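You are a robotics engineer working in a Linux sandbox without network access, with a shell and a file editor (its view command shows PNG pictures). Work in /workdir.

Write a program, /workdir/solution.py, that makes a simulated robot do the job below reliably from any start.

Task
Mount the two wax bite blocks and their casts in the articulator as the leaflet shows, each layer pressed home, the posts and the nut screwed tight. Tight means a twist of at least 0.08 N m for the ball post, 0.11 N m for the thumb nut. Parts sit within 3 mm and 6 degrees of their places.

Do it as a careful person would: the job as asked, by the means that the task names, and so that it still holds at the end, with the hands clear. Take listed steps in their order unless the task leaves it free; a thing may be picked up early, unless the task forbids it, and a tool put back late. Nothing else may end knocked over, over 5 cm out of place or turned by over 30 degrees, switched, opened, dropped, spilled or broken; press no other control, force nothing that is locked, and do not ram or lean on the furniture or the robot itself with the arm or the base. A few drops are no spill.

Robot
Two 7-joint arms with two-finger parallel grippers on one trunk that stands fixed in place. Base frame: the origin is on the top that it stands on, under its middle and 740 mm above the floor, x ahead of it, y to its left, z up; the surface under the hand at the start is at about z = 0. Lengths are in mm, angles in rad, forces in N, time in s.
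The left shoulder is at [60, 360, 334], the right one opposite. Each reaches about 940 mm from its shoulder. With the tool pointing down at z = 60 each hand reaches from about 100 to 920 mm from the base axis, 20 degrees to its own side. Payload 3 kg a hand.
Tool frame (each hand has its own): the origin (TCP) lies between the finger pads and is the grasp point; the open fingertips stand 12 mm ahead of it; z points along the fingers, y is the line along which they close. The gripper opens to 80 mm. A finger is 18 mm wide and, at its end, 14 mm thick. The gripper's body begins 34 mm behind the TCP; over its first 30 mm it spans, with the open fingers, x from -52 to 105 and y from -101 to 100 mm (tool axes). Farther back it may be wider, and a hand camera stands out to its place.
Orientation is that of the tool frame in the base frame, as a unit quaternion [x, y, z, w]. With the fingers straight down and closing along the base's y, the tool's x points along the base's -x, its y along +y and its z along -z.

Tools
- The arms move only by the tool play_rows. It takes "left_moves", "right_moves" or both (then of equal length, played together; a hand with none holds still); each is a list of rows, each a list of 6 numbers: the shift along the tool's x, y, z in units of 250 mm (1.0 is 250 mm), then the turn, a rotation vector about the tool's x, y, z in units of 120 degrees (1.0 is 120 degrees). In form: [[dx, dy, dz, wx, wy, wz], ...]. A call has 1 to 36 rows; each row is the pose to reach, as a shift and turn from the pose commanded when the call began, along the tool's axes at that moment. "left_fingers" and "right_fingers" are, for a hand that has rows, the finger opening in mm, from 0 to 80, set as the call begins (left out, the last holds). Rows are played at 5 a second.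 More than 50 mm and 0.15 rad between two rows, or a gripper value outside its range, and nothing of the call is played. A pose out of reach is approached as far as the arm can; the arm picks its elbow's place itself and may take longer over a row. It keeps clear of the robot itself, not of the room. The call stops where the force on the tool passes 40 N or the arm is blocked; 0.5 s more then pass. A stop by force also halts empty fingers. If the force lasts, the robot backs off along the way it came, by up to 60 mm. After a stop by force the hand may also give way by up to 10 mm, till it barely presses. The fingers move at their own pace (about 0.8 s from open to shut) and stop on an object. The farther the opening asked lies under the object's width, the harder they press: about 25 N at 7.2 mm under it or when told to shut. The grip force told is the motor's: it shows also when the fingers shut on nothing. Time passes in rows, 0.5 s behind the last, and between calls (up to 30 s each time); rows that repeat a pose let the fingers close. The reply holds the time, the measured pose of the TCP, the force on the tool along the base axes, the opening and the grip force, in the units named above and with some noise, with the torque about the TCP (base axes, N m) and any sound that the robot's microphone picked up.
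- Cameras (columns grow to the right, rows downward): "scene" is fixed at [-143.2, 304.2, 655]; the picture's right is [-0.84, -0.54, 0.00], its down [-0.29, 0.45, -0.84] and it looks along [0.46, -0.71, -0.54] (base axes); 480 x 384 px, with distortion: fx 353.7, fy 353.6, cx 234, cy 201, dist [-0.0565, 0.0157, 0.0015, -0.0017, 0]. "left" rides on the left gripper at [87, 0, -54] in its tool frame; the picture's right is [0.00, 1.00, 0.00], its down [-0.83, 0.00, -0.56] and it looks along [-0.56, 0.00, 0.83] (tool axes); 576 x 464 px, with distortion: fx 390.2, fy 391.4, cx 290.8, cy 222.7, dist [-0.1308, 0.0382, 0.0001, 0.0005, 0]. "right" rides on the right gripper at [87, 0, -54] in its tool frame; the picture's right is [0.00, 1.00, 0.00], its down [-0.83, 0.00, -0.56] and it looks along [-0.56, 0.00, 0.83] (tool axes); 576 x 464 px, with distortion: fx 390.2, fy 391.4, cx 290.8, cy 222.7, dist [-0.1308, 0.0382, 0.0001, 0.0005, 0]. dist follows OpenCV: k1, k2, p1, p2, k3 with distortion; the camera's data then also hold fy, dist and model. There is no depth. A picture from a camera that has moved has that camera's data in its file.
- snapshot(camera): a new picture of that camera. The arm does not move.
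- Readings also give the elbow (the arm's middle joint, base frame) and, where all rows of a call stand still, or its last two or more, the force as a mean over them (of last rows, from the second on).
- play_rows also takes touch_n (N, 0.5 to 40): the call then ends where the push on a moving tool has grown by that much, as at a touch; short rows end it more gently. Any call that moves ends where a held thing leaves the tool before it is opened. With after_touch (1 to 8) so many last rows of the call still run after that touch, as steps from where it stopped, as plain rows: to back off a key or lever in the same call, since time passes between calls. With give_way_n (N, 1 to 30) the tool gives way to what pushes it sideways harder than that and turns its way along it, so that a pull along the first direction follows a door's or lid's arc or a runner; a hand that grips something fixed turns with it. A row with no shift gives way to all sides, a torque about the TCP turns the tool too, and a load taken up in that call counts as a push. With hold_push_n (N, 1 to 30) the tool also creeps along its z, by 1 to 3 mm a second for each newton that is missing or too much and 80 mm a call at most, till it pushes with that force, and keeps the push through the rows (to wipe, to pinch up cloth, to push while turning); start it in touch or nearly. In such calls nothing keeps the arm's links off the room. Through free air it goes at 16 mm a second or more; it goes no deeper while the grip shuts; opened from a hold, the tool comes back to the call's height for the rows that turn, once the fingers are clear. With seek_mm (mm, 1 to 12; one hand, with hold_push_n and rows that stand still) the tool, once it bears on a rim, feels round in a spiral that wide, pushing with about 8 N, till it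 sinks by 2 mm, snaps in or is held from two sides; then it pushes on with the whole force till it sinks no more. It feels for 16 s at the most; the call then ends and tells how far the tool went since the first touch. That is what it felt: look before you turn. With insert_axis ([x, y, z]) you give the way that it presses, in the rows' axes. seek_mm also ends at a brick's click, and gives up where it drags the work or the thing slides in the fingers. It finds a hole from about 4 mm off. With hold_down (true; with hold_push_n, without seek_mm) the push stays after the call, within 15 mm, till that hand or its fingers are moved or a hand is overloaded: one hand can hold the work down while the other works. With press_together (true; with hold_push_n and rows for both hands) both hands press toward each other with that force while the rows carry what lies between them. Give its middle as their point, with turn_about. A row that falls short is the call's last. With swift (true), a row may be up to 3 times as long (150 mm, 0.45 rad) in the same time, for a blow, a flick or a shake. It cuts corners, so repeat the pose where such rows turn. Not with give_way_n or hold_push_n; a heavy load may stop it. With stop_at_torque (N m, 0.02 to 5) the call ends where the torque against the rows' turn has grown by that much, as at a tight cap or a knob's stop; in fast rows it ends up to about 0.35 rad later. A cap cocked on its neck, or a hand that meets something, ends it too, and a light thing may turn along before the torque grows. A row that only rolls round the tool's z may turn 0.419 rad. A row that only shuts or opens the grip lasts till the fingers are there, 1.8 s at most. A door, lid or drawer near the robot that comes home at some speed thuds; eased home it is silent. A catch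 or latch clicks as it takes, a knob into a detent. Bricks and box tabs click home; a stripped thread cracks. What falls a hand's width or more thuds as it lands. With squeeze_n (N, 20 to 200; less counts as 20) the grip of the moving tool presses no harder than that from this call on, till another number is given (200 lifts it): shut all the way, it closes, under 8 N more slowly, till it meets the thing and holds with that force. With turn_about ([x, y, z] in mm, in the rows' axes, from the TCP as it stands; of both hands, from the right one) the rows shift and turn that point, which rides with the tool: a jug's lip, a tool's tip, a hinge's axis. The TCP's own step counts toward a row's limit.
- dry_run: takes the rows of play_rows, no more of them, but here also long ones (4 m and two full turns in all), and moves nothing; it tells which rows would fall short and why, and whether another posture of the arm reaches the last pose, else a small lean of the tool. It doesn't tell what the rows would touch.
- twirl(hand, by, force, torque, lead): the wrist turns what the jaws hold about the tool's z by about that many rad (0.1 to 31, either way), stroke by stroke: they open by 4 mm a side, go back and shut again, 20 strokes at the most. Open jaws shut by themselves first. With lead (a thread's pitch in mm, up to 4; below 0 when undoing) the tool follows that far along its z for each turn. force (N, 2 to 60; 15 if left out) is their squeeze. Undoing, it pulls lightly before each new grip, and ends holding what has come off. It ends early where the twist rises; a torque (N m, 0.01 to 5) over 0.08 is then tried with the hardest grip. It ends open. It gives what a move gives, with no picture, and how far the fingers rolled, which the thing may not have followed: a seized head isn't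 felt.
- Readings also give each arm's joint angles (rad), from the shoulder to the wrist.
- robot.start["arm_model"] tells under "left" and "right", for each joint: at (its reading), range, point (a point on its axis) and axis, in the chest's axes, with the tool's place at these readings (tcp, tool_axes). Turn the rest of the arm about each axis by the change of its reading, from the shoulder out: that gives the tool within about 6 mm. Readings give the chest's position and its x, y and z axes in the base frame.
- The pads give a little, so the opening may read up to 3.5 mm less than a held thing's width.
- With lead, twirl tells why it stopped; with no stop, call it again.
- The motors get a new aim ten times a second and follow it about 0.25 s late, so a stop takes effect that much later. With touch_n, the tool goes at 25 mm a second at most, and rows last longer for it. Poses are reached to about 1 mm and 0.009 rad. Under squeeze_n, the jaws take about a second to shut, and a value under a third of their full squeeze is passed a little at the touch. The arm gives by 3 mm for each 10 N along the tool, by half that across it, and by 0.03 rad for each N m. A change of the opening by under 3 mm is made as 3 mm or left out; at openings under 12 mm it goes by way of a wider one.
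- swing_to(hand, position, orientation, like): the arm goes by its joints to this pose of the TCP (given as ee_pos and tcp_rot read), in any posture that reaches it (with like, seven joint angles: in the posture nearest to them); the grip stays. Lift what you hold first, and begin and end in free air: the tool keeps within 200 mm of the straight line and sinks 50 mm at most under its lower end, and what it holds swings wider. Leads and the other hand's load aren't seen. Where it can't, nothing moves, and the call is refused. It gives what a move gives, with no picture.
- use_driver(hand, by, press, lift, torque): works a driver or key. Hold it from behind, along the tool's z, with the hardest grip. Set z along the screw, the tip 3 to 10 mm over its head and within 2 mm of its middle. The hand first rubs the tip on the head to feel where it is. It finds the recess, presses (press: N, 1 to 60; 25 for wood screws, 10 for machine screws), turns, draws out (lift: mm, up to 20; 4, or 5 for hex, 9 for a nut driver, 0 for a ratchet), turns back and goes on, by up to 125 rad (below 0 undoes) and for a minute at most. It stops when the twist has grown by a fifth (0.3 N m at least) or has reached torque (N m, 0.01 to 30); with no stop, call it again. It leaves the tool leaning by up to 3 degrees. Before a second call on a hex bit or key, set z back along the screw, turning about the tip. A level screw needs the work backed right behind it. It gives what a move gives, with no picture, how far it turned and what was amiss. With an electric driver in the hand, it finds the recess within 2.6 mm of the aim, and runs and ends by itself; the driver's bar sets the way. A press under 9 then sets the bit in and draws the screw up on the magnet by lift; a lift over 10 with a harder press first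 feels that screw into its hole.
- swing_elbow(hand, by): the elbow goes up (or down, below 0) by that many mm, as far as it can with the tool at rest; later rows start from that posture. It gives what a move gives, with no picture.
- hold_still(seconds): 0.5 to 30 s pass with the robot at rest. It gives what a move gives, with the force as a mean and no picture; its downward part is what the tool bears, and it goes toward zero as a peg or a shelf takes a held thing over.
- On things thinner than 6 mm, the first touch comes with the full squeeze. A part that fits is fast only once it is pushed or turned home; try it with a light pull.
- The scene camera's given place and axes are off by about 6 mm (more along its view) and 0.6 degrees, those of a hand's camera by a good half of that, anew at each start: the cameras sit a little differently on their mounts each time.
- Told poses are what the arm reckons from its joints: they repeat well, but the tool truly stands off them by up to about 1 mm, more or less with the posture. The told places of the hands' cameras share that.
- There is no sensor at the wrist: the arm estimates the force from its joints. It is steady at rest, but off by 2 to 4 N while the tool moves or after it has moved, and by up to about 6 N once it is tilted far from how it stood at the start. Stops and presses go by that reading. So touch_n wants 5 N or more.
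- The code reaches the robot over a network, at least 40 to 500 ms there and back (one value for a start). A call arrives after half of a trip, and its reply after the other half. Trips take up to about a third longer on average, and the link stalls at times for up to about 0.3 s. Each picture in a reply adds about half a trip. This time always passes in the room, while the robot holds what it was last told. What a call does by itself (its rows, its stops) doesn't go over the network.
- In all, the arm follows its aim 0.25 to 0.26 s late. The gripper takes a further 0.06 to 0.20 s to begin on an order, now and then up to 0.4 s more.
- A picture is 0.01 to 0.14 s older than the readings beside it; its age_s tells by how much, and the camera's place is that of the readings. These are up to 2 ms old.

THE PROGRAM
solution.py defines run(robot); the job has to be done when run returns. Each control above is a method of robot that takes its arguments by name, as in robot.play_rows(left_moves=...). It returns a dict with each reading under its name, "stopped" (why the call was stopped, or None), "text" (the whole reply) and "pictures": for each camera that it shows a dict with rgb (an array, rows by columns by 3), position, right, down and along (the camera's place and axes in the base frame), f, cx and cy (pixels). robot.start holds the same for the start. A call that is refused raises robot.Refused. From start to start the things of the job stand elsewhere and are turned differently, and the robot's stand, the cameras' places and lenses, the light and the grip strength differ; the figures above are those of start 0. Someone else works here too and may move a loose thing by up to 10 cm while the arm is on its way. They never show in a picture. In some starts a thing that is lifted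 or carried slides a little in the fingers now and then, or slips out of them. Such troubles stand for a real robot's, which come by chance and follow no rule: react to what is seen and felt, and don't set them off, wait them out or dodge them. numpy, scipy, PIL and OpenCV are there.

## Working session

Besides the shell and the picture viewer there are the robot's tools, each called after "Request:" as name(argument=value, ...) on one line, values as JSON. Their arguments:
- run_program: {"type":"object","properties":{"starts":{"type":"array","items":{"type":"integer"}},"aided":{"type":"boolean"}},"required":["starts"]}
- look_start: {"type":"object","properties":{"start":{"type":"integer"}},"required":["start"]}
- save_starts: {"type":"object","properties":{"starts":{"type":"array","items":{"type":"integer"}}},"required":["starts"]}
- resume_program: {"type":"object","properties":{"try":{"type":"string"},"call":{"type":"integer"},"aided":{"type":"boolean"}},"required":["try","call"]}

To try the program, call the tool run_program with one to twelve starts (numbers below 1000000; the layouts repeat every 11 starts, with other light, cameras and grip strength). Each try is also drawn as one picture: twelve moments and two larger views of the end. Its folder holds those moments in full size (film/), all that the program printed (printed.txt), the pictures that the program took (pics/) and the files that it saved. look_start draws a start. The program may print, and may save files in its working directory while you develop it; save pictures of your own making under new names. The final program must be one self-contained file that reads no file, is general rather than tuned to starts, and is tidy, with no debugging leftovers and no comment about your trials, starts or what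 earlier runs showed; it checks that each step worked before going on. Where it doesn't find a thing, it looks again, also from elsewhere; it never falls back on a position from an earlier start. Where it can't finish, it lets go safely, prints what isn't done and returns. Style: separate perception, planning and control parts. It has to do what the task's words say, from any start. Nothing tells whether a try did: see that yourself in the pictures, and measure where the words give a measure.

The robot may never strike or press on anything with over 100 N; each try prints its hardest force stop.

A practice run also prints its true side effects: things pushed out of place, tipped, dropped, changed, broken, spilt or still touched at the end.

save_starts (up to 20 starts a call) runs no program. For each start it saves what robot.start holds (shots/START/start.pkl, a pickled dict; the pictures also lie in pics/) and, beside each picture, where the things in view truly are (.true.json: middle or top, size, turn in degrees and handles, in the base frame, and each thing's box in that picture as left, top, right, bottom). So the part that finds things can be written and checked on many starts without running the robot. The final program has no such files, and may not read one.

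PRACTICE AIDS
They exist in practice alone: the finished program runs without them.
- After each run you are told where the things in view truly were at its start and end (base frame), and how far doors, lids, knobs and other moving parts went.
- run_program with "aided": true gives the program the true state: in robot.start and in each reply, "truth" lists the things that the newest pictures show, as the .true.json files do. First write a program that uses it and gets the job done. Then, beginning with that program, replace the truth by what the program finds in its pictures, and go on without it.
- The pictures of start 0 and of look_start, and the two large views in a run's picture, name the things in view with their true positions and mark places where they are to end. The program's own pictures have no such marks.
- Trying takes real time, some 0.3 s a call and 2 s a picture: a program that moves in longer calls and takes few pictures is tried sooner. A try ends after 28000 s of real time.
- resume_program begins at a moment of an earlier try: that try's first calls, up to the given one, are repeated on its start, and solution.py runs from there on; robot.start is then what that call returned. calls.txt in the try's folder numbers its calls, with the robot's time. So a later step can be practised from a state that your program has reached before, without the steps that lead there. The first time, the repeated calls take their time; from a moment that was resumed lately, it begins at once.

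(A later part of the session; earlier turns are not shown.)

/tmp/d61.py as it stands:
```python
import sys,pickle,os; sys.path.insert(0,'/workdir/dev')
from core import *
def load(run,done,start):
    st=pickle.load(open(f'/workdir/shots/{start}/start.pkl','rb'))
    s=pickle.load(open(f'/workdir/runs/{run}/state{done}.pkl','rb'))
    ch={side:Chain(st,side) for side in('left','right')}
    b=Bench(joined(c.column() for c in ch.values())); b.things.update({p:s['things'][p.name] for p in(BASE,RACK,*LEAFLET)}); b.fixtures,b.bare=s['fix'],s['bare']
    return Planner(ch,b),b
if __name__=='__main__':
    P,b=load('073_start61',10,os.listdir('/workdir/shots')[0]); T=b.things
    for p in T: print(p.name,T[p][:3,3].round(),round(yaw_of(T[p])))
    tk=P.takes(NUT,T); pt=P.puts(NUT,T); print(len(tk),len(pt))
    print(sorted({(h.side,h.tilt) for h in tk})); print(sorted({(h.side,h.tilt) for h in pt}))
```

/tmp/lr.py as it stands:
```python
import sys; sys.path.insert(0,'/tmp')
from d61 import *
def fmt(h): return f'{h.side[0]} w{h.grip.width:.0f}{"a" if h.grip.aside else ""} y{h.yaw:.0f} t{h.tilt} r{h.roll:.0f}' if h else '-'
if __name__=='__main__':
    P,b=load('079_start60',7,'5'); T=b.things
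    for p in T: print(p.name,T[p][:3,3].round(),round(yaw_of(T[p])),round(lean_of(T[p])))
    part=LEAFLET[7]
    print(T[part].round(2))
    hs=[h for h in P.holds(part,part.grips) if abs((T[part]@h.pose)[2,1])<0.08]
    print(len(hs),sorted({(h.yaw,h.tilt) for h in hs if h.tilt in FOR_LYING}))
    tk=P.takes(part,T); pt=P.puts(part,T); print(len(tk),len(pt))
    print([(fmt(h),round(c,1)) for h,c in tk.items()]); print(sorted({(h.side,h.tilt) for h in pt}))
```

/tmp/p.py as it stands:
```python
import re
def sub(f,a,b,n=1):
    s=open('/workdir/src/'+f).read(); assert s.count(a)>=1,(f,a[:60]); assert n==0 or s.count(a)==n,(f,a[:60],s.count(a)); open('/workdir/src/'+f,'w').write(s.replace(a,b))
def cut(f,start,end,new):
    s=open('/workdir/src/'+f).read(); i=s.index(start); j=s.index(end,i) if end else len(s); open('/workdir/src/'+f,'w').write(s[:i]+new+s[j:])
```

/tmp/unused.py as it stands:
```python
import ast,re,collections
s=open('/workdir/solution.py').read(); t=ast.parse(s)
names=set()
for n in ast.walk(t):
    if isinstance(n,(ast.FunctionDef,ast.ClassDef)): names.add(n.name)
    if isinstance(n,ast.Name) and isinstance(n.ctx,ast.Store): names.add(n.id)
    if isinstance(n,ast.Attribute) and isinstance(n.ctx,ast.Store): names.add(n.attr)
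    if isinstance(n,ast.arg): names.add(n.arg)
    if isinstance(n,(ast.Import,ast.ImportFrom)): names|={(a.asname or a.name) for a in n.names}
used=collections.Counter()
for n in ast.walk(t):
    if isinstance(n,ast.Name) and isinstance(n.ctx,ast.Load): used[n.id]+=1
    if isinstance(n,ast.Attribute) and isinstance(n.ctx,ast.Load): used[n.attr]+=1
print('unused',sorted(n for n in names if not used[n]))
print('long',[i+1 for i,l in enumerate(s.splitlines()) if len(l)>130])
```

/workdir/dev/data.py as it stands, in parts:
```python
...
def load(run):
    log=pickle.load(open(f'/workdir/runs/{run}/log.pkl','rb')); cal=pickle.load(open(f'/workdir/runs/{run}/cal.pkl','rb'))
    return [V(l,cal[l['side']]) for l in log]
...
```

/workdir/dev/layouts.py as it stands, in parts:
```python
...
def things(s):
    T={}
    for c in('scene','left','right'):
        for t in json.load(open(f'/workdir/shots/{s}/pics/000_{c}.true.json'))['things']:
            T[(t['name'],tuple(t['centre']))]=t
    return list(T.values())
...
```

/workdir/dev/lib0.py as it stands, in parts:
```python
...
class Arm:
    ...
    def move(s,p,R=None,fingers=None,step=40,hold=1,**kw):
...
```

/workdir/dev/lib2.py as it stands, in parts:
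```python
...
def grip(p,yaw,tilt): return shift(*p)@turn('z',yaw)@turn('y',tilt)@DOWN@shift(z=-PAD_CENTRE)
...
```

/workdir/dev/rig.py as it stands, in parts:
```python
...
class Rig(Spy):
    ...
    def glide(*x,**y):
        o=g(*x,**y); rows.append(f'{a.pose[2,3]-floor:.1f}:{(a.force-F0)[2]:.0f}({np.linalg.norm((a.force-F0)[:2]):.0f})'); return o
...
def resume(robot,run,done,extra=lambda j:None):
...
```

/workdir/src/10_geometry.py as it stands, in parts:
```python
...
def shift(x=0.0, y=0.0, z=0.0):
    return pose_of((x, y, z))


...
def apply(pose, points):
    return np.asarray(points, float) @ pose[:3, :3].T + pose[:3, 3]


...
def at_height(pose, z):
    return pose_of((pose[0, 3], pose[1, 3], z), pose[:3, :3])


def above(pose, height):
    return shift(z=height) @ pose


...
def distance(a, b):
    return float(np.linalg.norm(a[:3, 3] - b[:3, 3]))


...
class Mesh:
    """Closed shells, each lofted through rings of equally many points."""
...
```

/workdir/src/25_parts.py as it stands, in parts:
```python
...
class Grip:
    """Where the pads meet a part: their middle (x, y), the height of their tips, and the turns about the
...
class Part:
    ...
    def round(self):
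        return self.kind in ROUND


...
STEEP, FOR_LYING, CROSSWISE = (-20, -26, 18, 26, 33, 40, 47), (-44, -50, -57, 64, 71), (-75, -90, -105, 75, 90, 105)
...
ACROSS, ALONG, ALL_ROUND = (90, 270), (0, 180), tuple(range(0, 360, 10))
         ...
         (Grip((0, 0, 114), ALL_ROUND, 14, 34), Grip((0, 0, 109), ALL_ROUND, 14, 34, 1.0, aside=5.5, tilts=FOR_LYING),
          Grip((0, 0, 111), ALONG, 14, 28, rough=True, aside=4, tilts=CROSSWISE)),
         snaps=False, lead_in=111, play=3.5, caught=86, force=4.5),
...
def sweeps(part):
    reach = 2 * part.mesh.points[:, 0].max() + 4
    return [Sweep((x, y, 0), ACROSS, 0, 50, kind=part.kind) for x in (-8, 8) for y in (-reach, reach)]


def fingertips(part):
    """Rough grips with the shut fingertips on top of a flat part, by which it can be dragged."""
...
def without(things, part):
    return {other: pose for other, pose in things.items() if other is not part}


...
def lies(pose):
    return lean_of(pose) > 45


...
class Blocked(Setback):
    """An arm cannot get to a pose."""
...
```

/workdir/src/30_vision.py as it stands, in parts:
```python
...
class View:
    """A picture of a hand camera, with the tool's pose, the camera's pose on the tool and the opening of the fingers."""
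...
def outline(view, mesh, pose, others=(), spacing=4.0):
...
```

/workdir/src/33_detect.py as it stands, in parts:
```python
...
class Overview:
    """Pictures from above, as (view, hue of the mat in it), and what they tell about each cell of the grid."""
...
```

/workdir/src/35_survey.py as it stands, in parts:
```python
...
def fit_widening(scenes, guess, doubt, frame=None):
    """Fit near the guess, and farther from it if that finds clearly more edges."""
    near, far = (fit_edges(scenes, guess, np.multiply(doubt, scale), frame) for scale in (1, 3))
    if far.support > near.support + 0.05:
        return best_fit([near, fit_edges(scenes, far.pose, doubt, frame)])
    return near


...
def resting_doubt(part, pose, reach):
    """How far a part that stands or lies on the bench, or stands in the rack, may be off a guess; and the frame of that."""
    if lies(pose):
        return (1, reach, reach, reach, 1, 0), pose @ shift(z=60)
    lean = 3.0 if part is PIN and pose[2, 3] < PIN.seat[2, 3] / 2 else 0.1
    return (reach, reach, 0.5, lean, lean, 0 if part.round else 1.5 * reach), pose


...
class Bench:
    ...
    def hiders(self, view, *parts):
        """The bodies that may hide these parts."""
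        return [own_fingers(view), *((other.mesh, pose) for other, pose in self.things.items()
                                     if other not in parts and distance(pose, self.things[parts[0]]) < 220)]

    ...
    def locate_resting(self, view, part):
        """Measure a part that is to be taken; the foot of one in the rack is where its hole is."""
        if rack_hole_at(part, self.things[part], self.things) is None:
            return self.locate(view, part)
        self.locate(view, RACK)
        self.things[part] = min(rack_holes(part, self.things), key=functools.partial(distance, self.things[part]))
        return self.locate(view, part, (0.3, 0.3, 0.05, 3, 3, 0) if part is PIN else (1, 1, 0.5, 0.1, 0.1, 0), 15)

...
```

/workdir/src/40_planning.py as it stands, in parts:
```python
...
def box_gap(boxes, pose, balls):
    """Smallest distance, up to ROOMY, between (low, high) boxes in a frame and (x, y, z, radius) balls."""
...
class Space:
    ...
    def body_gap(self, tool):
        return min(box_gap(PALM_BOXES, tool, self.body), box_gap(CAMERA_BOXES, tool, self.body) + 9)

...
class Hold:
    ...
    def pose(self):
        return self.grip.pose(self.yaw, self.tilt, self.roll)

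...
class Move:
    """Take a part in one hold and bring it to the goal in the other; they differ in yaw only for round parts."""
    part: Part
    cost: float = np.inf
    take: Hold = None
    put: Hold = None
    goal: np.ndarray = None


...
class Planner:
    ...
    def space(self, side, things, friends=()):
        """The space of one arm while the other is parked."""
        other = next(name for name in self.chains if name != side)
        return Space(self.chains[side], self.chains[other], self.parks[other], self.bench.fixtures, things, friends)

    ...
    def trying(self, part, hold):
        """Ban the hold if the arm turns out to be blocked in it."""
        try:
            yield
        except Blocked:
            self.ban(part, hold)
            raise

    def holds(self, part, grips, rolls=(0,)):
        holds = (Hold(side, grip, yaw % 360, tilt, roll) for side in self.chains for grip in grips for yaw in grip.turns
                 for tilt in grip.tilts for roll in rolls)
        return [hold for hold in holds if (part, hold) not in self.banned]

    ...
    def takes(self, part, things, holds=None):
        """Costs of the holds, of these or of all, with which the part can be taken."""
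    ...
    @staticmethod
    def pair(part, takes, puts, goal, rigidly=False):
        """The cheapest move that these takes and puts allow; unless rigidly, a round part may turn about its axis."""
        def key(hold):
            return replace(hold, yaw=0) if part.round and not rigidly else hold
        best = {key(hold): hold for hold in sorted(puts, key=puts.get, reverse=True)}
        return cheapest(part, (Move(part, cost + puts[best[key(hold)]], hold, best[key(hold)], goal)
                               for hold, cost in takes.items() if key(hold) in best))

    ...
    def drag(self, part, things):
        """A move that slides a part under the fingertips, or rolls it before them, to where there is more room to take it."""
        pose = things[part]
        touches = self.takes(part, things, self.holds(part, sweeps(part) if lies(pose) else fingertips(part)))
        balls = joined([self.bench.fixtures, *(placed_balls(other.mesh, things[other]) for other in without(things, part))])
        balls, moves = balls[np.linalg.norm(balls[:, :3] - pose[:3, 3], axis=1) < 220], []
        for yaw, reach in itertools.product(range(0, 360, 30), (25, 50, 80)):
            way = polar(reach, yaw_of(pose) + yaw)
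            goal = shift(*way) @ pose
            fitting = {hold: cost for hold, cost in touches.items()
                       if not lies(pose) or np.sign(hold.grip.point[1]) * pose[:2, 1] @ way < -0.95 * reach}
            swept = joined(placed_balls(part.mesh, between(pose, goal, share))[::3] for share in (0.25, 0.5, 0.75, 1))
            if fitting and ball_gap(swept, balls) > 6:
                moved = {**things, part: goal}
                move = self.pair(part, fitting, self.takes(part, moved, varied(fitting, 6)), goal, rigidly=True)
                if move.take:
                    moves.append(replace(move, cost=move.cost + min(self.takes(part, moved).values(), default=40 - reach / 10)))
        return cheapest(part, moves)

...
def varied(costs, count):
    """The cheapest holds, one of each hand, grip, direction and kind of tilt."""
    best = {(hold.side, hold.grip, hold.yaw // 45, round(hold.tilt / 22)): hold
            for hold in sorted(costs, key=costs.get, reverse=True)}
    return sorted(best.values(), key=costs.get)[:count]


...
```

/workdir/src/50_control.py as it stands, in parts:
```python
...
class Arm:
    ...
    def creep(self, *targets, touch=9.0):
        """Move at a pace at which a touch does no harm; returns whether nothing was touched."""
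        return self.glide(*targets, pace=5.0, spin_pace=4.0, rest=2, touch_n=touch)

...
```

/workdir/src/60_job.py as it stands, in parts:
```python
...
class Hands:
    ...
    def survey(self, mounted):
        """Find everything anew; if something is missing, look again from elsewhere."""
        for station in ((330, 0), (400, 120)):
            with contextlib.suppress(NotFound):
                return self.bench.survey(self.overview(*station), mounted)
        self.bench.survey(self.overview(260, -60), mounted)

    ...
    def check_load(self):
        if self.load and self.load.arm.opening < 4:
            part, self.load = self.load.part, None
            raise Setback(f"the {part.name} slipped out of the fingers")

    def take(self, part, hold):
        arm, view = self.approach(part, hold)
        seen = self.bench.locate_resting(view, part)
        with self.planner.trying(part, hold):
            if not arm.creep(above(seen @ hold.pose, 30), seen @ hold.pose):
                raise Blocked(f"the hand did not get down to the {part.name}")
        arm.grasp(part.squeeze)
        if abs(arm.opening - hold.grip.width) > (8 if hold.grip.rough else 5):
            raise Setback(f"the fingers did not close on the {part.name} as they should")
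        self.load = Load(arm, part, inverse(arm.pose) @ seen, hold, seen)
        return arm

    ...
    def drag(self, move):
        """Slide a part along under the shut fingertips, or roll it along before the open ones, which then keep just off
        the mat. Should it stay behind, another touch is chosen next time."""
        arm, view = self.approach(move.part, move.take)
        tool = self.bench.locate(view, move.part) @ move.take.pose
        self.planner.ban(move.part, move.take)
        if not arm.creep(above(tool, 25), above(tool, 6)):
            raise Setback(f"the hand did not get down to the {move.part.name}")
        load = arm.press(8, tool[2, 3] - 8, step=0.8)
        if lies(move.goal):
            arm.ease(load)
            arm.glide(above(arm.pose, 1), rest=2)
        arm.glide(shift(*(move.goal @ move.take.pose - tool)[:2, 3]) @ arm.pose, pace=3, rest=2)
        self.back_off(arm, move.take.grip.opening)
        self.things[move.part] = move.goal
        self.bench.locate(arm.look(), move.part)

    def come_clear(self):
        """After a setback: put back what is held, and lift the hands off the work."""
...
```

```bash
cd /workdir; cat > /tmp/b3.py <<'E'
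import sys,time; sys.path.insert(0,'/tmp')
from lr import *
np.set_printoptions(precision=1,suppress=True,linewidth=200)
P,b=load('101_start126',99,'124'); T=b.things
G=[Grip((0, 0, z), ALONG, 5.8, 20, rough=True, aside=4, tilts=CROSSWISE) for z in (20,40,60,80,95,111)]
p0=T[PIN]
for g in G: print([ (p0@g.pose(y,t)@shift(z=12))[2,3].round(1) for y in ALONG for t in CROSSWISE if (p0@g.pose(y,t))[2,2]<0])
for d in (0,25,50,80):
  for a in (0,-50,50):
    T[PIN]=shift(*(p0[:2,1]*d+p0[:2,2]*a))@p0
    tk=P.takes(PIN,T,P.holds(PIN,G)); sw=P.takes(PIN,T,P.holds(PIN,sweeps(PIN)))
    print(d,a,[(fmt(h),h.grip.point[2],round(float(tk[h]),1)) for h in sorted(tk,key=tk.get)[:3]],'| sweeps',[(fmt(h),round(float(sw[h]),1)) for h in sorted(sw,key=sw.get) if h.grip.point[1]<0][:3])
E
time python3 /tmp/b3.py
```

```text
[np.float64(-0.9), np.float64(-1.2), np.float64(-0.9), np.float64(-0.9), np.float64(-1.2), np.float64(-0.9)]
[np.float64(-0.3), np.float64(-0.6), np.float64(-0.3), np.float64(-0.3), np.float64(-0.6), np.float64(-0.3)]
[np.float64(0.2), np.float64(-0.1), np.float64(0.2), np.float64(0.2), np.float64(-0.1), np.float64(0.2)]
[np.float64(0.7), np.float64(0.4), np.float64(0.7), np.float64(0.7), np.float64(0.4), np.float64(0.7)]
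[np.float64(1.1), np.float64(0.8), np.float64(1.1), np.float64(1.1), np.float64(0.8), np.float64(1.1)]
[np.float64(1.6), np.float64(1.3), np.float64(1.6), np.float64(1.6), np.float64(1.3), np.float64(1.6)]
0 0 [] | sweeps [('l w0 y270 t-14 r0', 2.2), ('r w0 y270 t-14 r0', 3.0), ('l w0 y270 t-7 r0', 4.1)]
0 -50 [] | sweeps [('l w0 y270 t-14 r0', 2.2), ('r w0 y270 t-14 r0', 2.5), ('l w0 y270 t-20 r0', 2.9)]
0 50 [] | sweeps [('l w0 y90 t0 r0', 0.6), ('l w0 y90 t0 r0', 3.8)]
25 0 [] | sweeps [('l w0 y270 t0 r0', 1.3), ('l w0 y270 t-7 r0', 2.5), ('l w0 y270 t10 r0', 5.2)]
25 -50 [] | sweeps [('l w0 y270 t0 r0', 1.4), ('l w0 y270 t0 r0', 1.4), ('l w0 y270 t-7 r0', 1.7)]
25 50 [] | sweeps [('l w0 y90 t-7 r0', 0.3), ('l w0 y90 t-14 r0', 2.6), ('l w0 y90 t0 r0', 3.1)]
50 0 [('l w6a y0 t-90 r0', 20, 2.0), ('l w6a y180 t105 r0', 40, 2.5), ('l w6a y0 t-105 r0', 40, 3.2)] | sweeps [('l w0 y270 t10 r0', 4.5)]
50 -50 [('l w6a y0 t-75 r0', 40, 2.4), ('l w6a y180 t105 r0', 80, 2.7), ('l w6a y0 t-90 r0', 60, 2.7)] | sweeps [('l w0 y270 t0 r0', 1.2), ('l w0 y270 t0 r0', 1.2), ('l w0 y270 t-7 r0', 1.8)]
50 50 [] | sweeps [('l w0 y90 t-20 r0', 1.0), ('l w0 y90 t-14 r0', 2.2), ('l w0 y90 t-14 r0', 2.6)]
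80 0 [('l w6a y0 t-90 r0', 20, 2.5)] | sweeps [('l w0 y90 t-20 r0', 4.2), ('l w0 y90 t-20 r0', 4.2)]
80 -50 [('l w6a y0 t-90 r0', 60, 2.7)] | sweeps [('l w0 y90 t-7 r0', 1.9), ('l w0 y270 t10 r0', 2.9), ('l w0 y270 t10 r0', 3.6)]
80 50 [] | sweeps []
real	0m14.872s
user	0m14.455s
sys	0m0.133s
```

```bash
cd /workdir; cat > /tmp/ed1.py <<'E'
import sys; sys.path.insert(0,'/tmp')
from p import *
cut('40_planning.py','    def pair(part, takes','        best = {key(hold)','''    def pair(part, takes, puts, goal):
        """The cheapest move that these takes and puts allow. On the way the hand may turn a round part that it holds
        about its axis, and may tilt while it sweeps."""
        def key(hold):
            if isinstance(hold.grip, Sweep):
                return replace(hold, tilt=0)
            return replace(hold, yaw=0) if part.round and hold.grip.width else hold

''')
sub('40_planning.py','self.takes(part, moved, varied(fitting, 6)), goal, rigidly=True)','self.takes(part, moved, holds if lies(pose) else varied(touches, 6)), goal)')
sub('40_planning.py','''        touches = self.takes(part, things, self.holds(part, sweeps(part) if lies(pose) else fingertips(part)))
''','''        holds = self.holds(part, sweeps(part) if lies(pose) else fingertips(part))
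        touches = self.takes(part, things, holds)
''')
sub('40_planning.py','bring it to the goal in the other; they differ in yaw only for round parts."""','bring it to the goal in the other."""')
sub('60_job.py','''        arm.glide(shift(*(move.goal @ move.take.pose - tool)[:2, 3]) @ arm.pose, pace=3, rest=2)
''','''        goal = at_height(move.goal, self.things[move.part][2, 3]) @ move.put.pose
        arm.glide(above(goal, arm.pose[2, 3] - tool[2, 3]), pace=3, rest=2)
''')
sub('60_job.py','self.load.arm.opening < 4','self.load.arm.opening < 2')
sub('25_parts.py','''          Grip((0, 0, 111), ALONG, 14, 28, rough=True, aside=4, tilts=CROSSWISE)),''','''          Grip((0, 0, 111), ALONG, 14, 28, rough=True, aside=4, tilts=CROSSWISE),
          *(Grip((0, 0, z), ALONG, 5.8, 22, 1.0, True, 7 - z / 37, CROSSWISE) for z in (25, 45, 65, 85))),''')
E
python3 /tmp/ed1.py; python3 /tmp/b2.py; grep -h "grasp w=[0-4]\.\|left the tool" -A0 runs/*/trace.txt | cut -c1-100 | tail; cat > solution.py <<'E'
import sys; sys.path.insert(0,'/workdir/dev')
import rig
def run(robot): rig.resume(robot,'101_start126',11,lambda j:(j.come_clear(),j.survey(j.mounted)))
E
```

```text
11.1 l w0 y270 t-14 r0 l w0 y270 t10 r0 (-8, np.float64(-18.17773267940028), 0) [ 255.9 -299.7    3.1] 31
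[[  -0.3   -0.9    0.1  227.5]
 [  -0.9    0.3    0.2 -217.1]
 [  -0.2   -0.    -1.    13.8]
 [   0.     0.     0.     1. ]]
7.7 l w6a y180 t105 r0 l w6a y180 t105 r0 (0, 0, 25) [100.6  42.2   2.5] 31
[[  -0.9    0.3   -0.3  227.5]
 [   0.3    0.9    0.1 -289.1]
 [   0.3   -0.    -1.    13.1]
 [   0.     0.     0.     1. ]]
2.7 l w14a y180 t64 r0 l w14a y10 t64 r0 (0, 0, 109) [ 239.  -152.1   25.6] 14
--
[89 482s]    ! stopped in row 8 (left hand): the held thing left the tool; the commanded pose is now
--
[638 1484s]    ! heard: thud | stopped (right hand): the held thing left the tool; the commanded pos
--
[147 319s]    ! stopped in row 4 (right hand): the held thing left the tool; the commanded pose is n
--
[69 147s]    ! stopped in row 6 (left hand): the held thing left the tool; the commanded pose is now
--
[687 1630s]    ! heard: thud | stopped (left hand): the held thing left the tool; the commanded pose
```

Request:
resume_program(try="101_start126", call=687)

```text
start 126: the program ran to its end; ended at 2207 s after 196 calls; force stops 0; side effects: none; picture: runs/109_start126/film.png
truly, at the start (base frame, mm): articulator base middle [303.0, -149.0, 12.0], turned -89.0 degrees; articulator top arm middle [475.0, -162.0, 9.0], turned 0.0 degrees; incisal pin middle [372.0, -380.0, 69.0], turned -92.0 degrees; white-topped mounting plate middle [158.0, -69.0, 13.0], turned -94.0 degrees; horseshoe master cast middle [329.0, -21.0, 14.0], turned -93.0 degrees; horseshoe bite block middle [475.0, -29.0, 10.0], turned -77.0 degrees; palate bite block middle [164.0, -193.0, 10.0], turned -66.0 degrees; keyed master cast middle [314.0, -291.0, 13.0], turned -85.0 degrees; blue-topped mounting plate middle [464.0, -320.0, 19.0], turned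 -90.0 degrees; ball post middle [265.0, -376.0, 64.0], turned 88.0 degrees; ball post middle [320.0, -378.0, 64.0], turned 88.0 degrees; incisal table middle [373.0, 49.0, 7.0], turned 89.0 degrees; thumb nut middle [322.0, 63.0, 8.0], turned 86.0 degrees; post holder middle [320.0, -378.0, 17.0], turned -92.0 degrees; bite leaflet middle [642.0, -160.0, 133.0], turned -90.0 degrees; orange towel middle [251.0, -583.0, 18.0], its own corners [[272.0, -569.0, 3.0], [321.0, -685.0, 12.0], [185.0, -613.0, 6.0], [235.0, -440.0, 3.0]], 34% lying open
truly, at the end (base frame, mm): articulator base middle [303.0, -149.0, 12.0], turned -89.0 degrees; articulator top arm middle [306.0, -150.0, 128.0], turned -89.0 degrees; incisal pin middle [199.0, -271.0, 5.0], turned -104.0 degrees; white-topped mounting plate middle [308.0, -149.0, 26.0], turned -89.0 degrees; horseshoe master cast middle [306.0, -149.0, 47.0], turned -88.0 degrees; horseshoe bite block middle [301.0, -149.0, 64.0], turned -91.0 degrees; palate bite block middle [301.0, -149.0, 85.0], turned -91.0 degrees; keyed master cast middle [307.0, -149.0, 101.0], turned -91.0 degrees; blue-topped mounting plate middle [308.0, -149.0, 127.0], turned -91.0 degrees; ball post middle [371.0, -98.0, 71.0], turned 126.0 degrees; ball post middle [372.0, -198.0, 71.0], turned -155.0 degrees; incisal table middle [240.0, -150.0, 20.0], turned -43.0 degrees; thumb nut middle [308.0, -149.0, 144.0], turned -80.0 degrees; post holder middle [320.0, -378.0, 17.0], turned -92.0 degrees; orange towel middle [251.0, -583.0, 18.0], its own corners [[272.0, -569.0, 3.0], [321.0, -685.0, 12.0], [185.0, -613.0, 6.0], [235.0, -440.0, 3.0]], 34% lying open; blue stone cast middle [244.0, 130.0, 11.0], turned -95.0 degrees
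Trying again: the hand did not get down to the incisal pin.
Trying again: the hand did not get down to the incisal pin.
Trying again: the hand did not get down to the incisal pin.
Trying again: the hand did not get down to the incisal pin.
Trying again: the hand did not get down to the incisal pin.
Trying again: there is no room to take the incisal pin and put it on.
Trying again: the hand did not get down to the incisal pin.
/workdir/src/60_job.py", line 149, in pick_up
    arm, height = self.take(part, hold), lift_height(part, self.things)
                  ~~~~~~~~~^^^^^^^^^^^^
  File "/workdir/dev/rig.py", line 24, in g
    o=f(self,*a,**k)
  File "/workdir/src/60_job.py", line 141, in take
    raise Blocked(f"the hand did not get down to the {part.name}")
core.Blocked: the hand did not get down to the incisal pin

2207s 11 snaps 4 pops 0 thuds
```

```bash
cd /workdir; d=$(ls -d runs/* | tail -1); echo $d; grep -v "fit measure_held s=0.[0-5]" $d/trace.txt | cut -c1-190 | head -90
```

```text
runs/109_start126
[678 0s] come_clear
[678 0s] survey (white-topped plate, horseshoe cast, horseshoe bite block, palate bite block, keyed cast, blue-topped plate, first ball post, second ball post, incisal table, top arm, thumb 
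[692 1652s] ===== incisal pin
[692 1652s] towards_mounting incisal pin . -> <incisal pin 11.7 l w0 y270 t-14 r0 > l w0 y270 t10 r0 @[ 255.  -297.8    1.5  159.4   88.4]>
[692 1652s] drag <incisal pin 11.7 l w0 y270 t-14 r0 > l w0 y270 t10 r0 @[ 255.  -297.8    1.5  159.4   88.4]>
[698 1698s]      fit locate s=0.64 n=330 d=[-0.3 -0.7  0.3 -1.1 -1.4  0. ]
[709 1713s]    press over floor 13.3:1(1) 12.6:0(1) 11.3:0(0) 11.4:-0(0) 10.3:1(2) 10.1:3(2) 9.9:6(4) 9.9:5(2) 9.8:7(2) 9.9:10(2)
[714 1724s]      fit locate s=0.52 n=279 d=[ 0.5 -4.2 -0.8  0.4 -1.  -0. ]
[714 1724s] towards_mounting incisal pin . -> <incisal pin 7.1 l w6a y0 t-90 r0 > l w6a y0 t-90 r0 @[ 297.9   55.9    2.5 -155.9   87.8]>
[714 1724s] take incisal pin l w6a y0 t-90 r0
[720 1758s]      fit locate s=0.75 n=204 d=[ 1.3 -1.4  2.1  0.1 -0.8 -0. ]
[721 1762s]    ! stopped in row 12 (left hand): the force on the tool changed by as much as was asked; the commanded pose now lies on the row's line, as far along as the tool got
[721 1762s] SETBACK the hand did not get down to the incisal pin
[721 1762s] come_clear
[722 1765s] survey (white-topped plate, horseshoe cast, horseshoe bite block, palate bite block, keyed cast, blue-topped plate, first ball post, second ball post, incisal table, top arm, thu
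[737 1787s] ===== incisal pin
[737 1787s] towards_mounting incisal pin . -> <incisal pin 7.2 l w6a y180 t105 r0 > l w6a y180 t105 r0 @[101.8 -55.3   2.5  23.5  87.8]>
[737 1787s] take incisal pin l w6a y180 t105 r0
[743 1833s]      fit locate s=0.80 n=242 d=[ 2.4 -1.5  0.3 -0.3  1.7 -0. ]
[744 1837s]    ! stopped in row 13 (left hand): the force on the tool changed by as much as was asked; the commanded pose now lies on the row's line, as far along as the tool got
[744 1837s] SETBACK the hand did not get down to the incisal pin
[744 1837s] come_clear
[745 1840s] survey (white-topped plate, horseshoe cast, horseshoe bite block, palate bite block, keyed cast, blue-topped plate, first ball post, second ball post, incisal table, top arm, thu
[760 1862s] ===== incisal pin
[760 1862s] towards_mounting incisal pin . -> <incisal pin 7.9 l w6a y180 t105 r0 > l w6a y180 t105 r0 @[101.   43.3   2.5 -21.5  87.8]>
[760 1862s] take incisal pin l w6a y180 t105 r0
[766 1903s]      fit locate s=0.82 n=254 d=[ 3.9 -0.3  1.3 -0.2 -0.3 -0. ]
[767 1907s]    ! stopped in row 12 (left hand): the force on the tool changed by as much as was asked; the commanded pose now lies on the row's line, as far along as the tool got
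[767 1907s] SETBACK the hand did not get down to the incisal pin
[767 1907s] come_clear
[768 1910s] survey (white-topped plate, horseshoe cast, horseshoe bite block, palate bite block, keyed cast, blue-topped plate, first ball post, second ball post, incisal table, top arm, thu
[783 1930s] ===== incisal pin
[783 1930s] towards_mounting incisal pin . -> <incisal pin 8.8 l w6a y0 t-105 r0 > l w6a y0 t-105 r0 @[185.4 -38.2   2.5 113.6  87.8]>
[783 1930s] take incisal pin l w6a y0 t-105 r0
[789 1969s]      fit locate s=0.78 n=218 d=[ 1.9 -0.2  2.7 -0.5 -1.6 -0. ]
[790 1973s]    ! stopped in row 12 (left hand): the force on the tool changed by as much as was asked; the commanded pose now lies on the row's line, as far along as the tool got
[790 1973s] SETBACK the hand did not get down to the incisal pin
[790 1973s] come_clear
[791 1976s] survey (white-topped plate, horseshoe cast, horseshoe bite block, palate bite block, keyed cast, blue-topped plate, first ball post, second ball post, incisal table, top arm, thu
[806 1998s] ===== incisal pin
[806 1998s] towards_mounting incisal pin . -> <incisal pin 8.1 l w6a y0 t-105 r0 > l w6a y0 t-105 r0 @[ 328.3   35.     2.5 -156.8   87.8]>
[806 1998s] take incisal pin l w6a y0 t-105 r0
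[812 2032s]      fit locate s=0.83 n=172 d=[19.3 -0.5 22.7 -0.9 -7.9 -0. ]
[813 2036s]    ! stopped in row 13 (left hand): the force on the tool changed by as much as was asked; the commanded pose now lies on the row's line, as far along as the tool got
[813 2036s] SETBACK the hand did not get down to the incisal pin
[813 2036s] come_clear
[814 2039s] survey (white-topped plate, horseshoe cast, horseshoe bite block, palate bite block, keyed cast, blue-topped plate, first ball post, second ball post, incisal table, top arm, thu
[829 2060s] ===== incisal pin
[829 2060s] towards_mounting incisal pin . -> <incisal pin inf - > - @None>
[829 2060s] SETBACK there is no room to take the incisal pin and put it on
[829 2060s] come_clear
[829 2060s] survey (white-topped plate, horseshoe cast, horseshoe bite block, palate bite block, keyed cast, blue-topped plate, first ball post, second ball post, incisal table, top arm, thu
[843 2099s] ===== incisal pin
[843 2099s] towards_mounting incisal pin . -> <incisal pin 7.9 l w6a y180 t105 r0 > l w6a y180 t105 r0 @[101.7  45.    2.5 -23.2  87.8]>
[843 2099s] take incisal pin l w6a y180 t105 r0
[849 2141s]      fit locate s=0.72 n=274 d=[ 0.8  0.1 -0.1 -1.8  1.4 -0. ]
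[850 2144s]    ! stopped in row 9 (left hand): the force on the tool changed by as much as was asked; the commanded pose now lies on the row's line, as far along as the tool got
[850 2144s] SETBACK the hand did not get down to the incisal pin
[850 2144s] come_clear
[851 2147s] survey (white-topped plate, horseshoe cast, horseshoe bite block, palate bite block, keyed cast, blue-topped plate, first ball post, second ball post, incisal table, top arm, thu
[866 2166s] ===== incisal pin
[866 2166s] towards_mounting incisal pin . -> <incisal pin 9.7 l w6a y0 t-105 r0 > l w6a y0 t-105 r0 @[ 348.2   45.4    2.5 -156.4   87.8]>
[866 2166s] take incisal pin l w6a y0 t-105 r0
[872 2201s]      fit locate s=0.77 n=187 d=[ 4.4  1.8  1.7 -0.2  0.2 -0. ]
[873 2204s]    ! stopped in row 9 (left hand): the force on the tool changed by as much as was asked; the commanded pose now lies on the row's line, as far along as the tool got
[873 2204s] SETBACK the hand did not get down to the incisal pin
[873 2204s] come_clear
Traceback (most recent call last):
  File "/workdir/dev/rig.py", line 115, in resume
    j.persist(j.mount,part); j.mounted.append(part); j.loose_before=j.loose_fits(part)
    ~~~~~~~~~^^^^^^^^^^^^^^
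  File "/workdir/src/60_job.py", line 278, in persist
    return step(*arguments)
  File "/workdir/dev/rig.py", line 84, in mount
    say('=====',part.name); _mount(j,part); say('TRUE',truth_line([*j.mounted,part]),'loose',j.loose_fits(part))
                            ~~~~~~^^^^^^^^
  File "/workdir/src/60_job.py", line 295, in mount
    self.put_on(self.bring(part))
                ~~~~~~~~~~^^^^^^
  File "/workdir/src/60_job.py", line 338, in bring
    self.relocate(move)
    ~~~~~~~~~~~~~^^^^^^
  File "/workdir/src/60_job.py", line 198, in relocate
    self.pick_up(move.part, move.take)
    ~~~~~~~~~~~~^^^^^^^^^^^^^^^^^^^^^^
  File "/workdir/src/60_job.py", line 149, in pick_up
    arm, height = self.take(part, hold), lift_height(part, self.things)
                  ~~~~~~~~~^^^^^^^^^^^^
  File "/workdir/dev/rig.py", line 24, in g
    o=f(self,*a,**k)
```

```bash
cd /workdir; cat > /tmp/b.py <<'E'
import sys; sys.path.insert(0,'/tmp')
from d61 import *
from PIL import Image
np.set_printoptions(precision=1,suppress=True,linewidth=200)
L=pickle.load(open('runs/109_start126/log.pkl','rb')); ims=[]
P,b=load('101_start126',99,'124')
for e in L:
    for who,lofts,g,p,s,h in e['fits']:
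        if who!='locate': continue
        v=View(e['pic'],e['tool'],e['mount'],e['w']); print(e['n'],e['w'],v.tool[:3,3],'guess',apply(g,(0,0,0))[2].round(1),apply(g,(0,0,120))[2].round(1),'fit',apply(p,(0,0,0)),apply(p,(0,0,120)))
        sp=P.space('left',without(b.things,PIN)); print('   gaps',[(round(box_gap(HAND_BOXES,above(v.tool,-z),sp.strangers)),round(sp.body_gap(above(v.tool,-z)))) for z in (0,25,37,50)])
        im=v.rgb.astype(np.uint8).copy()
        for q in outline(v,Mesh(*lofts),p,spacing=6).pixels: cv2.circle(im,tuple(int(x) for x in (q+.5)),0,(255,0,0),-1)
        ims.append(im)
Image.fromarray(np.vstack([np.hstack([ims[2],ims[3]]),np.hstack(ims[-2:])])).save('/tmp/a.png')
E
python3 /tmp/b.py; grep -n "def rod_guesses" -A22 src/33_detect.py
```

```text
698 49.6 [ 227.3 -215.7   62.4] guess 1.5 4.8 fit [ 272.9 -249.1    0.4] [ 159.9 -209.2    6.5]
   gaps [(12, 17), (18, 17), (23, 17), (24, 16)]
714 49.6 [ 209.8 -260.6   62.8] guess 1.5 4.8 fit [ 257.  -294.6   -0. ] [ 145.1 -251.7    5.2]
   gaps [(24, 6), (24, 5), (24, 6), (24, 5)]
720 21.7 [ 225.6 -282.6   61.5] guess -0.0 5.2 fit [ 255.4 -292.6   -2. ] [ 143.7 -249.5    4.8]
   gaps [(14, 8), (14, 8), (14, 8), (14, 8)]
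743 22.3 [ 212.7 -277.1   63.7] guess 1.9 7.1 fit [ 258.8 -293.8    1.2] [ 147.  -250.3    2.9]
   gaps [(15, 8), (15, 9), (13, 8), (13, 8)]
766 22.3 [ 231.3 -283.6   64.2] guess 3.8 7.2 fit [ 257.9 -294.2   -0.4] [ 146.3 -250.4    3.7]
   gaps [(14, 24), (14, 24), (14, 24), (12, 24)]
789 22.3 [ 211.7 -276.1   62.4] guess 2.4 5.7 fit [ 255.8 -292.4   -1.2] [ 143.9 -249.6    5.5]
   gaps [(13, 7), (14, 8), (13, 7), (14, 7)]
812 21.7 [ 231.3 -284.6   63.7] guess 2.7 8.5 fit [ 236.6 -285.4  -23.7] [ 126.5 -243.1   -1.5]
   gaps [(15, 24), (15, 24), (15, 24), (10, 24)]
849 22.3 [ 214.4 -277.7   45.1] guess -19.3 -0.6 fit [ 240.8 -287.7  -18.7] [ 130.3 -243.6   -2.8]
   gaps [(15, 11), (14, 11), (15, 11), (12, 11)]
872 21.7 [ 214.9 -275.6   49.1] guess -13.5 -0.7 fit [ 239.2 -287.3  -17.5] [ 128.  -243.9   -5. ]
   gaps [(12, 12), (12, 12), (12, 13), (13, 13)]
103:    def rod_guesses(self, kind, near):
104-        """The (match, pose) pairs where something of the outline of a fallen rod lies on the mat."""
105-        mesh = Mesh(*[apply(LYING[kind], loft) for loft in MESHES[kind].lofts])
106-        mat = self.plan([shares["mat"] for shares in self.shares], LYING[kind][2, 3])
107-        places = best_places(mesh, 1 - mat, mat, range(0, 360, 4), 3, near)
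108-        return [(match, place @ turn("z", yaw) @ LYING[kind]) for match, place in places if match > 0.7 for yaw in (0, 180)]
109-
110-    def fit(self, mesh, guess, doubt, frame=None, hiders=()):
111-        """Fit a mesh in the views that look down on it most steeply."""
112-        views = [view for view in self.views if view.inside(view.project(guess[:3, 3]), 10)]
113-        views.sort(key=lambda view: unit(guess[:3, 3] - view.camera[:3, 3])[2])
114-        return fit_edges([(view, mesh, [own_fingers(view), *hiders]) for view in views[:2]], guess, doubt, frame)
115-
116-    def ground(self, bodies):
117-        """The shares of bare mat and of grey table close beside it in each cell, if these (mesh, pose) bodies were gone."""
118-        mat, grey = (self.plan([shares[hue] for shares in self.shares], 0) for hue in ("mat", "grey"))
119-        y = GRID[0, :, 1]
120-        first, last = y[(mat > 0.5).mean(0) > 0.1][[0, -1]]
121-        beside = np.maximum(first - y, y - last)
122-        covers = [cv2.dilate(sum(silhouette(view, *body) for body in bodies), disc(6)) > 0 for view in self.views]
123-        return np.maximum(mat, self.plan([np.float32(cover) for cover in covers], 0)), grey * ((beside > -4) & (beside < 120))
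```

View /tmp/a.png

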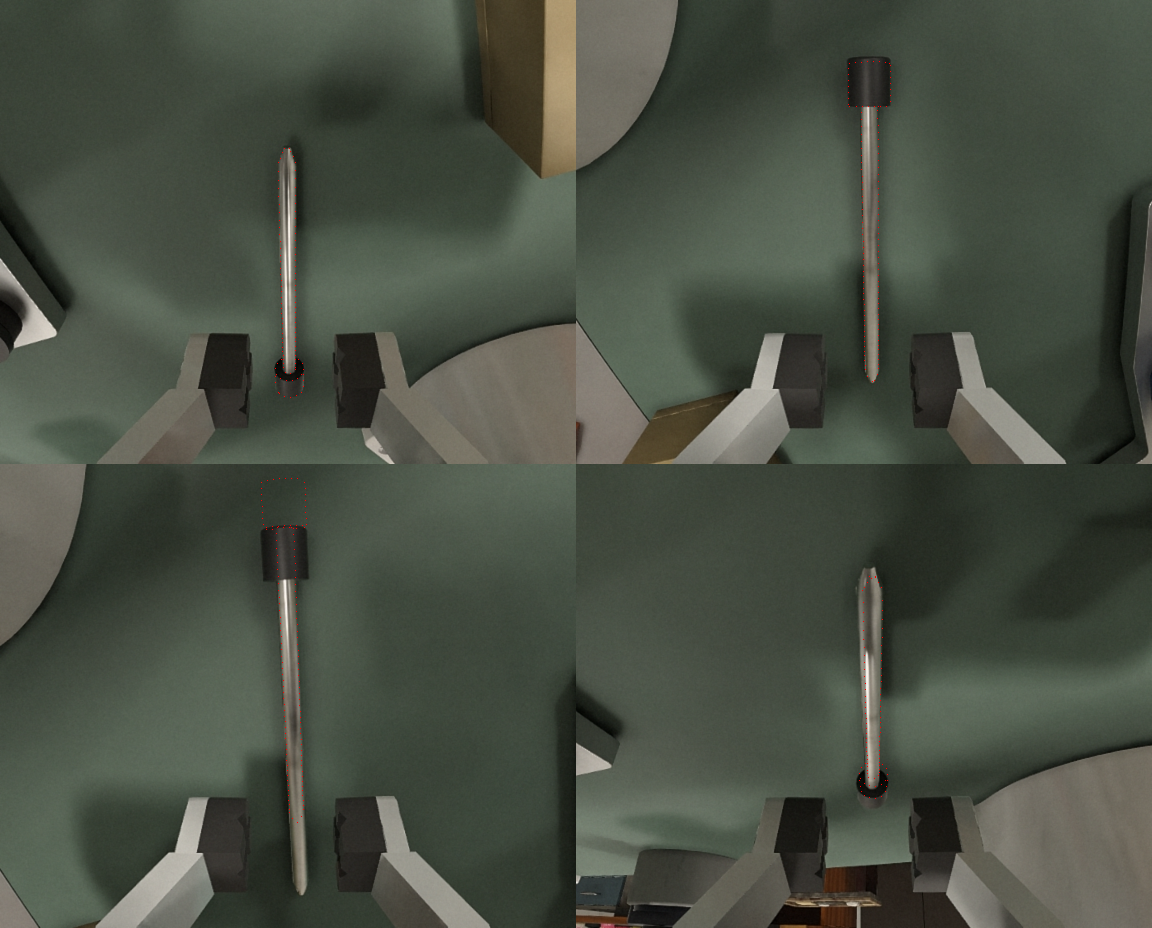

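```bash
cd /workdir; cat > /tmp/ed1.py <<'E'
import sys; sys.path.insert(0,'/tmp')
from p import *
sub('35_survey.py','return (1, reach, reach, reach, 1, 0), pose @ shift(z=60)','return (0, reach, reach, reach, 0, 0), pose @ shift(z=60)')
sub('60_job.py','''        seen = self.bench.locate_resting(view, part)
        with self.planner.trying(part, hold):
            if not arm.creep(above(seen @ hold.pose, 30), seen @ hold.pose):
                raise Blocked(f"the hand did not get down to the {part.name}")
''','''        seen = self.bench.locate_resting(view, part)
        if not arm.creep(above(seen @ hold.pose, 30), seen @ hold.pose):
            if not lies(seen) or distance(arm.pose, seen @ hold.pose) > 3:
                self.planner.ban(part, hold)
                raise Blocked(f"the hand did not get down to the {part.name}")
            arm.glide(above(arm.pose, 0.7), rest=2)
''')
E
python3 /tmp/ed1.py; cat > /tmp/b.py <<'E'
import sys; sys.path.insert(0,'/tmp')
from d61 import *
np.set_printoptions(precision=1,suppress=True,linewidth=200)
L=pickle.load(open('runs/109_start126/log.pkl','rb')); s=pickle.load(open('runs/101_start126/state11.pkl','rb'))
P,b=load('101_start126',11,'124')
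V=lambda e:View(e['pic'],e['tool'],e['mount'],e['w'])
for lo,hi,close in((722,737,(720,743,766,789)),(791,806,(812,849,872,714))):
    b.survey(Overview([(V(e),s['arms'][e['side']][1]) for e in L if lo<e['n']<=hi]),list(LEAFLET[:11])); p0=b.things[PIN]; print('survey',apply(p0,(0,0,63.5)),p0[2,3])
    for e in L:
        if e['n'] in close:
            b.things[PIN]=p0; v=V(e); f=fit_widening([(v,PIN.mesh,b.hiders(v,PIN))],p0,*resting_doubt(PIN,p0,2.5)); print(e['n'],round(f.support,2),apply(f.pose,(0,0,63.5)),f.pose[:3,3])
E
python3 /tmp/b.py; sh dev/build.sh; python3 /tmp/unused.py
```

```text
survey [ 199.6 -272.3    4.8] 2.4013555169124152
720 0.64 [ 199.7 -271.1    4.9] [ 258.9 -293.9    2.4]
743 0.77 [ 199.3 -270.6    4.9] [ 258.4 -293.7    2.4]
766 0.7 [ 199.2 -271.3    4.9] [ 258.3 -294.4    2.4]
789 0.73 [ 198.9 -270.7    4.9] [ 258.1 -293.4    2.4]
survey [ 199.5 -272.1    4.7] 2.3092978663033152
714 0.57 [ 199.1 -271.3    4.8] [ 258.3 -294.1    2.3]
812 0.67 [ 199.1 -271.     4.8] [ 258.3 -293.8    2.3]
849 0.76 [ 199.2 -270.9    4.8] [ 258.2 -294.1    2.3]
872 0.76 [ 198.7 -270.6    4.8] [ 257.9 -293.6    2.4]
  2192  13004 110163 solution.py
unused ['_']
long []
```

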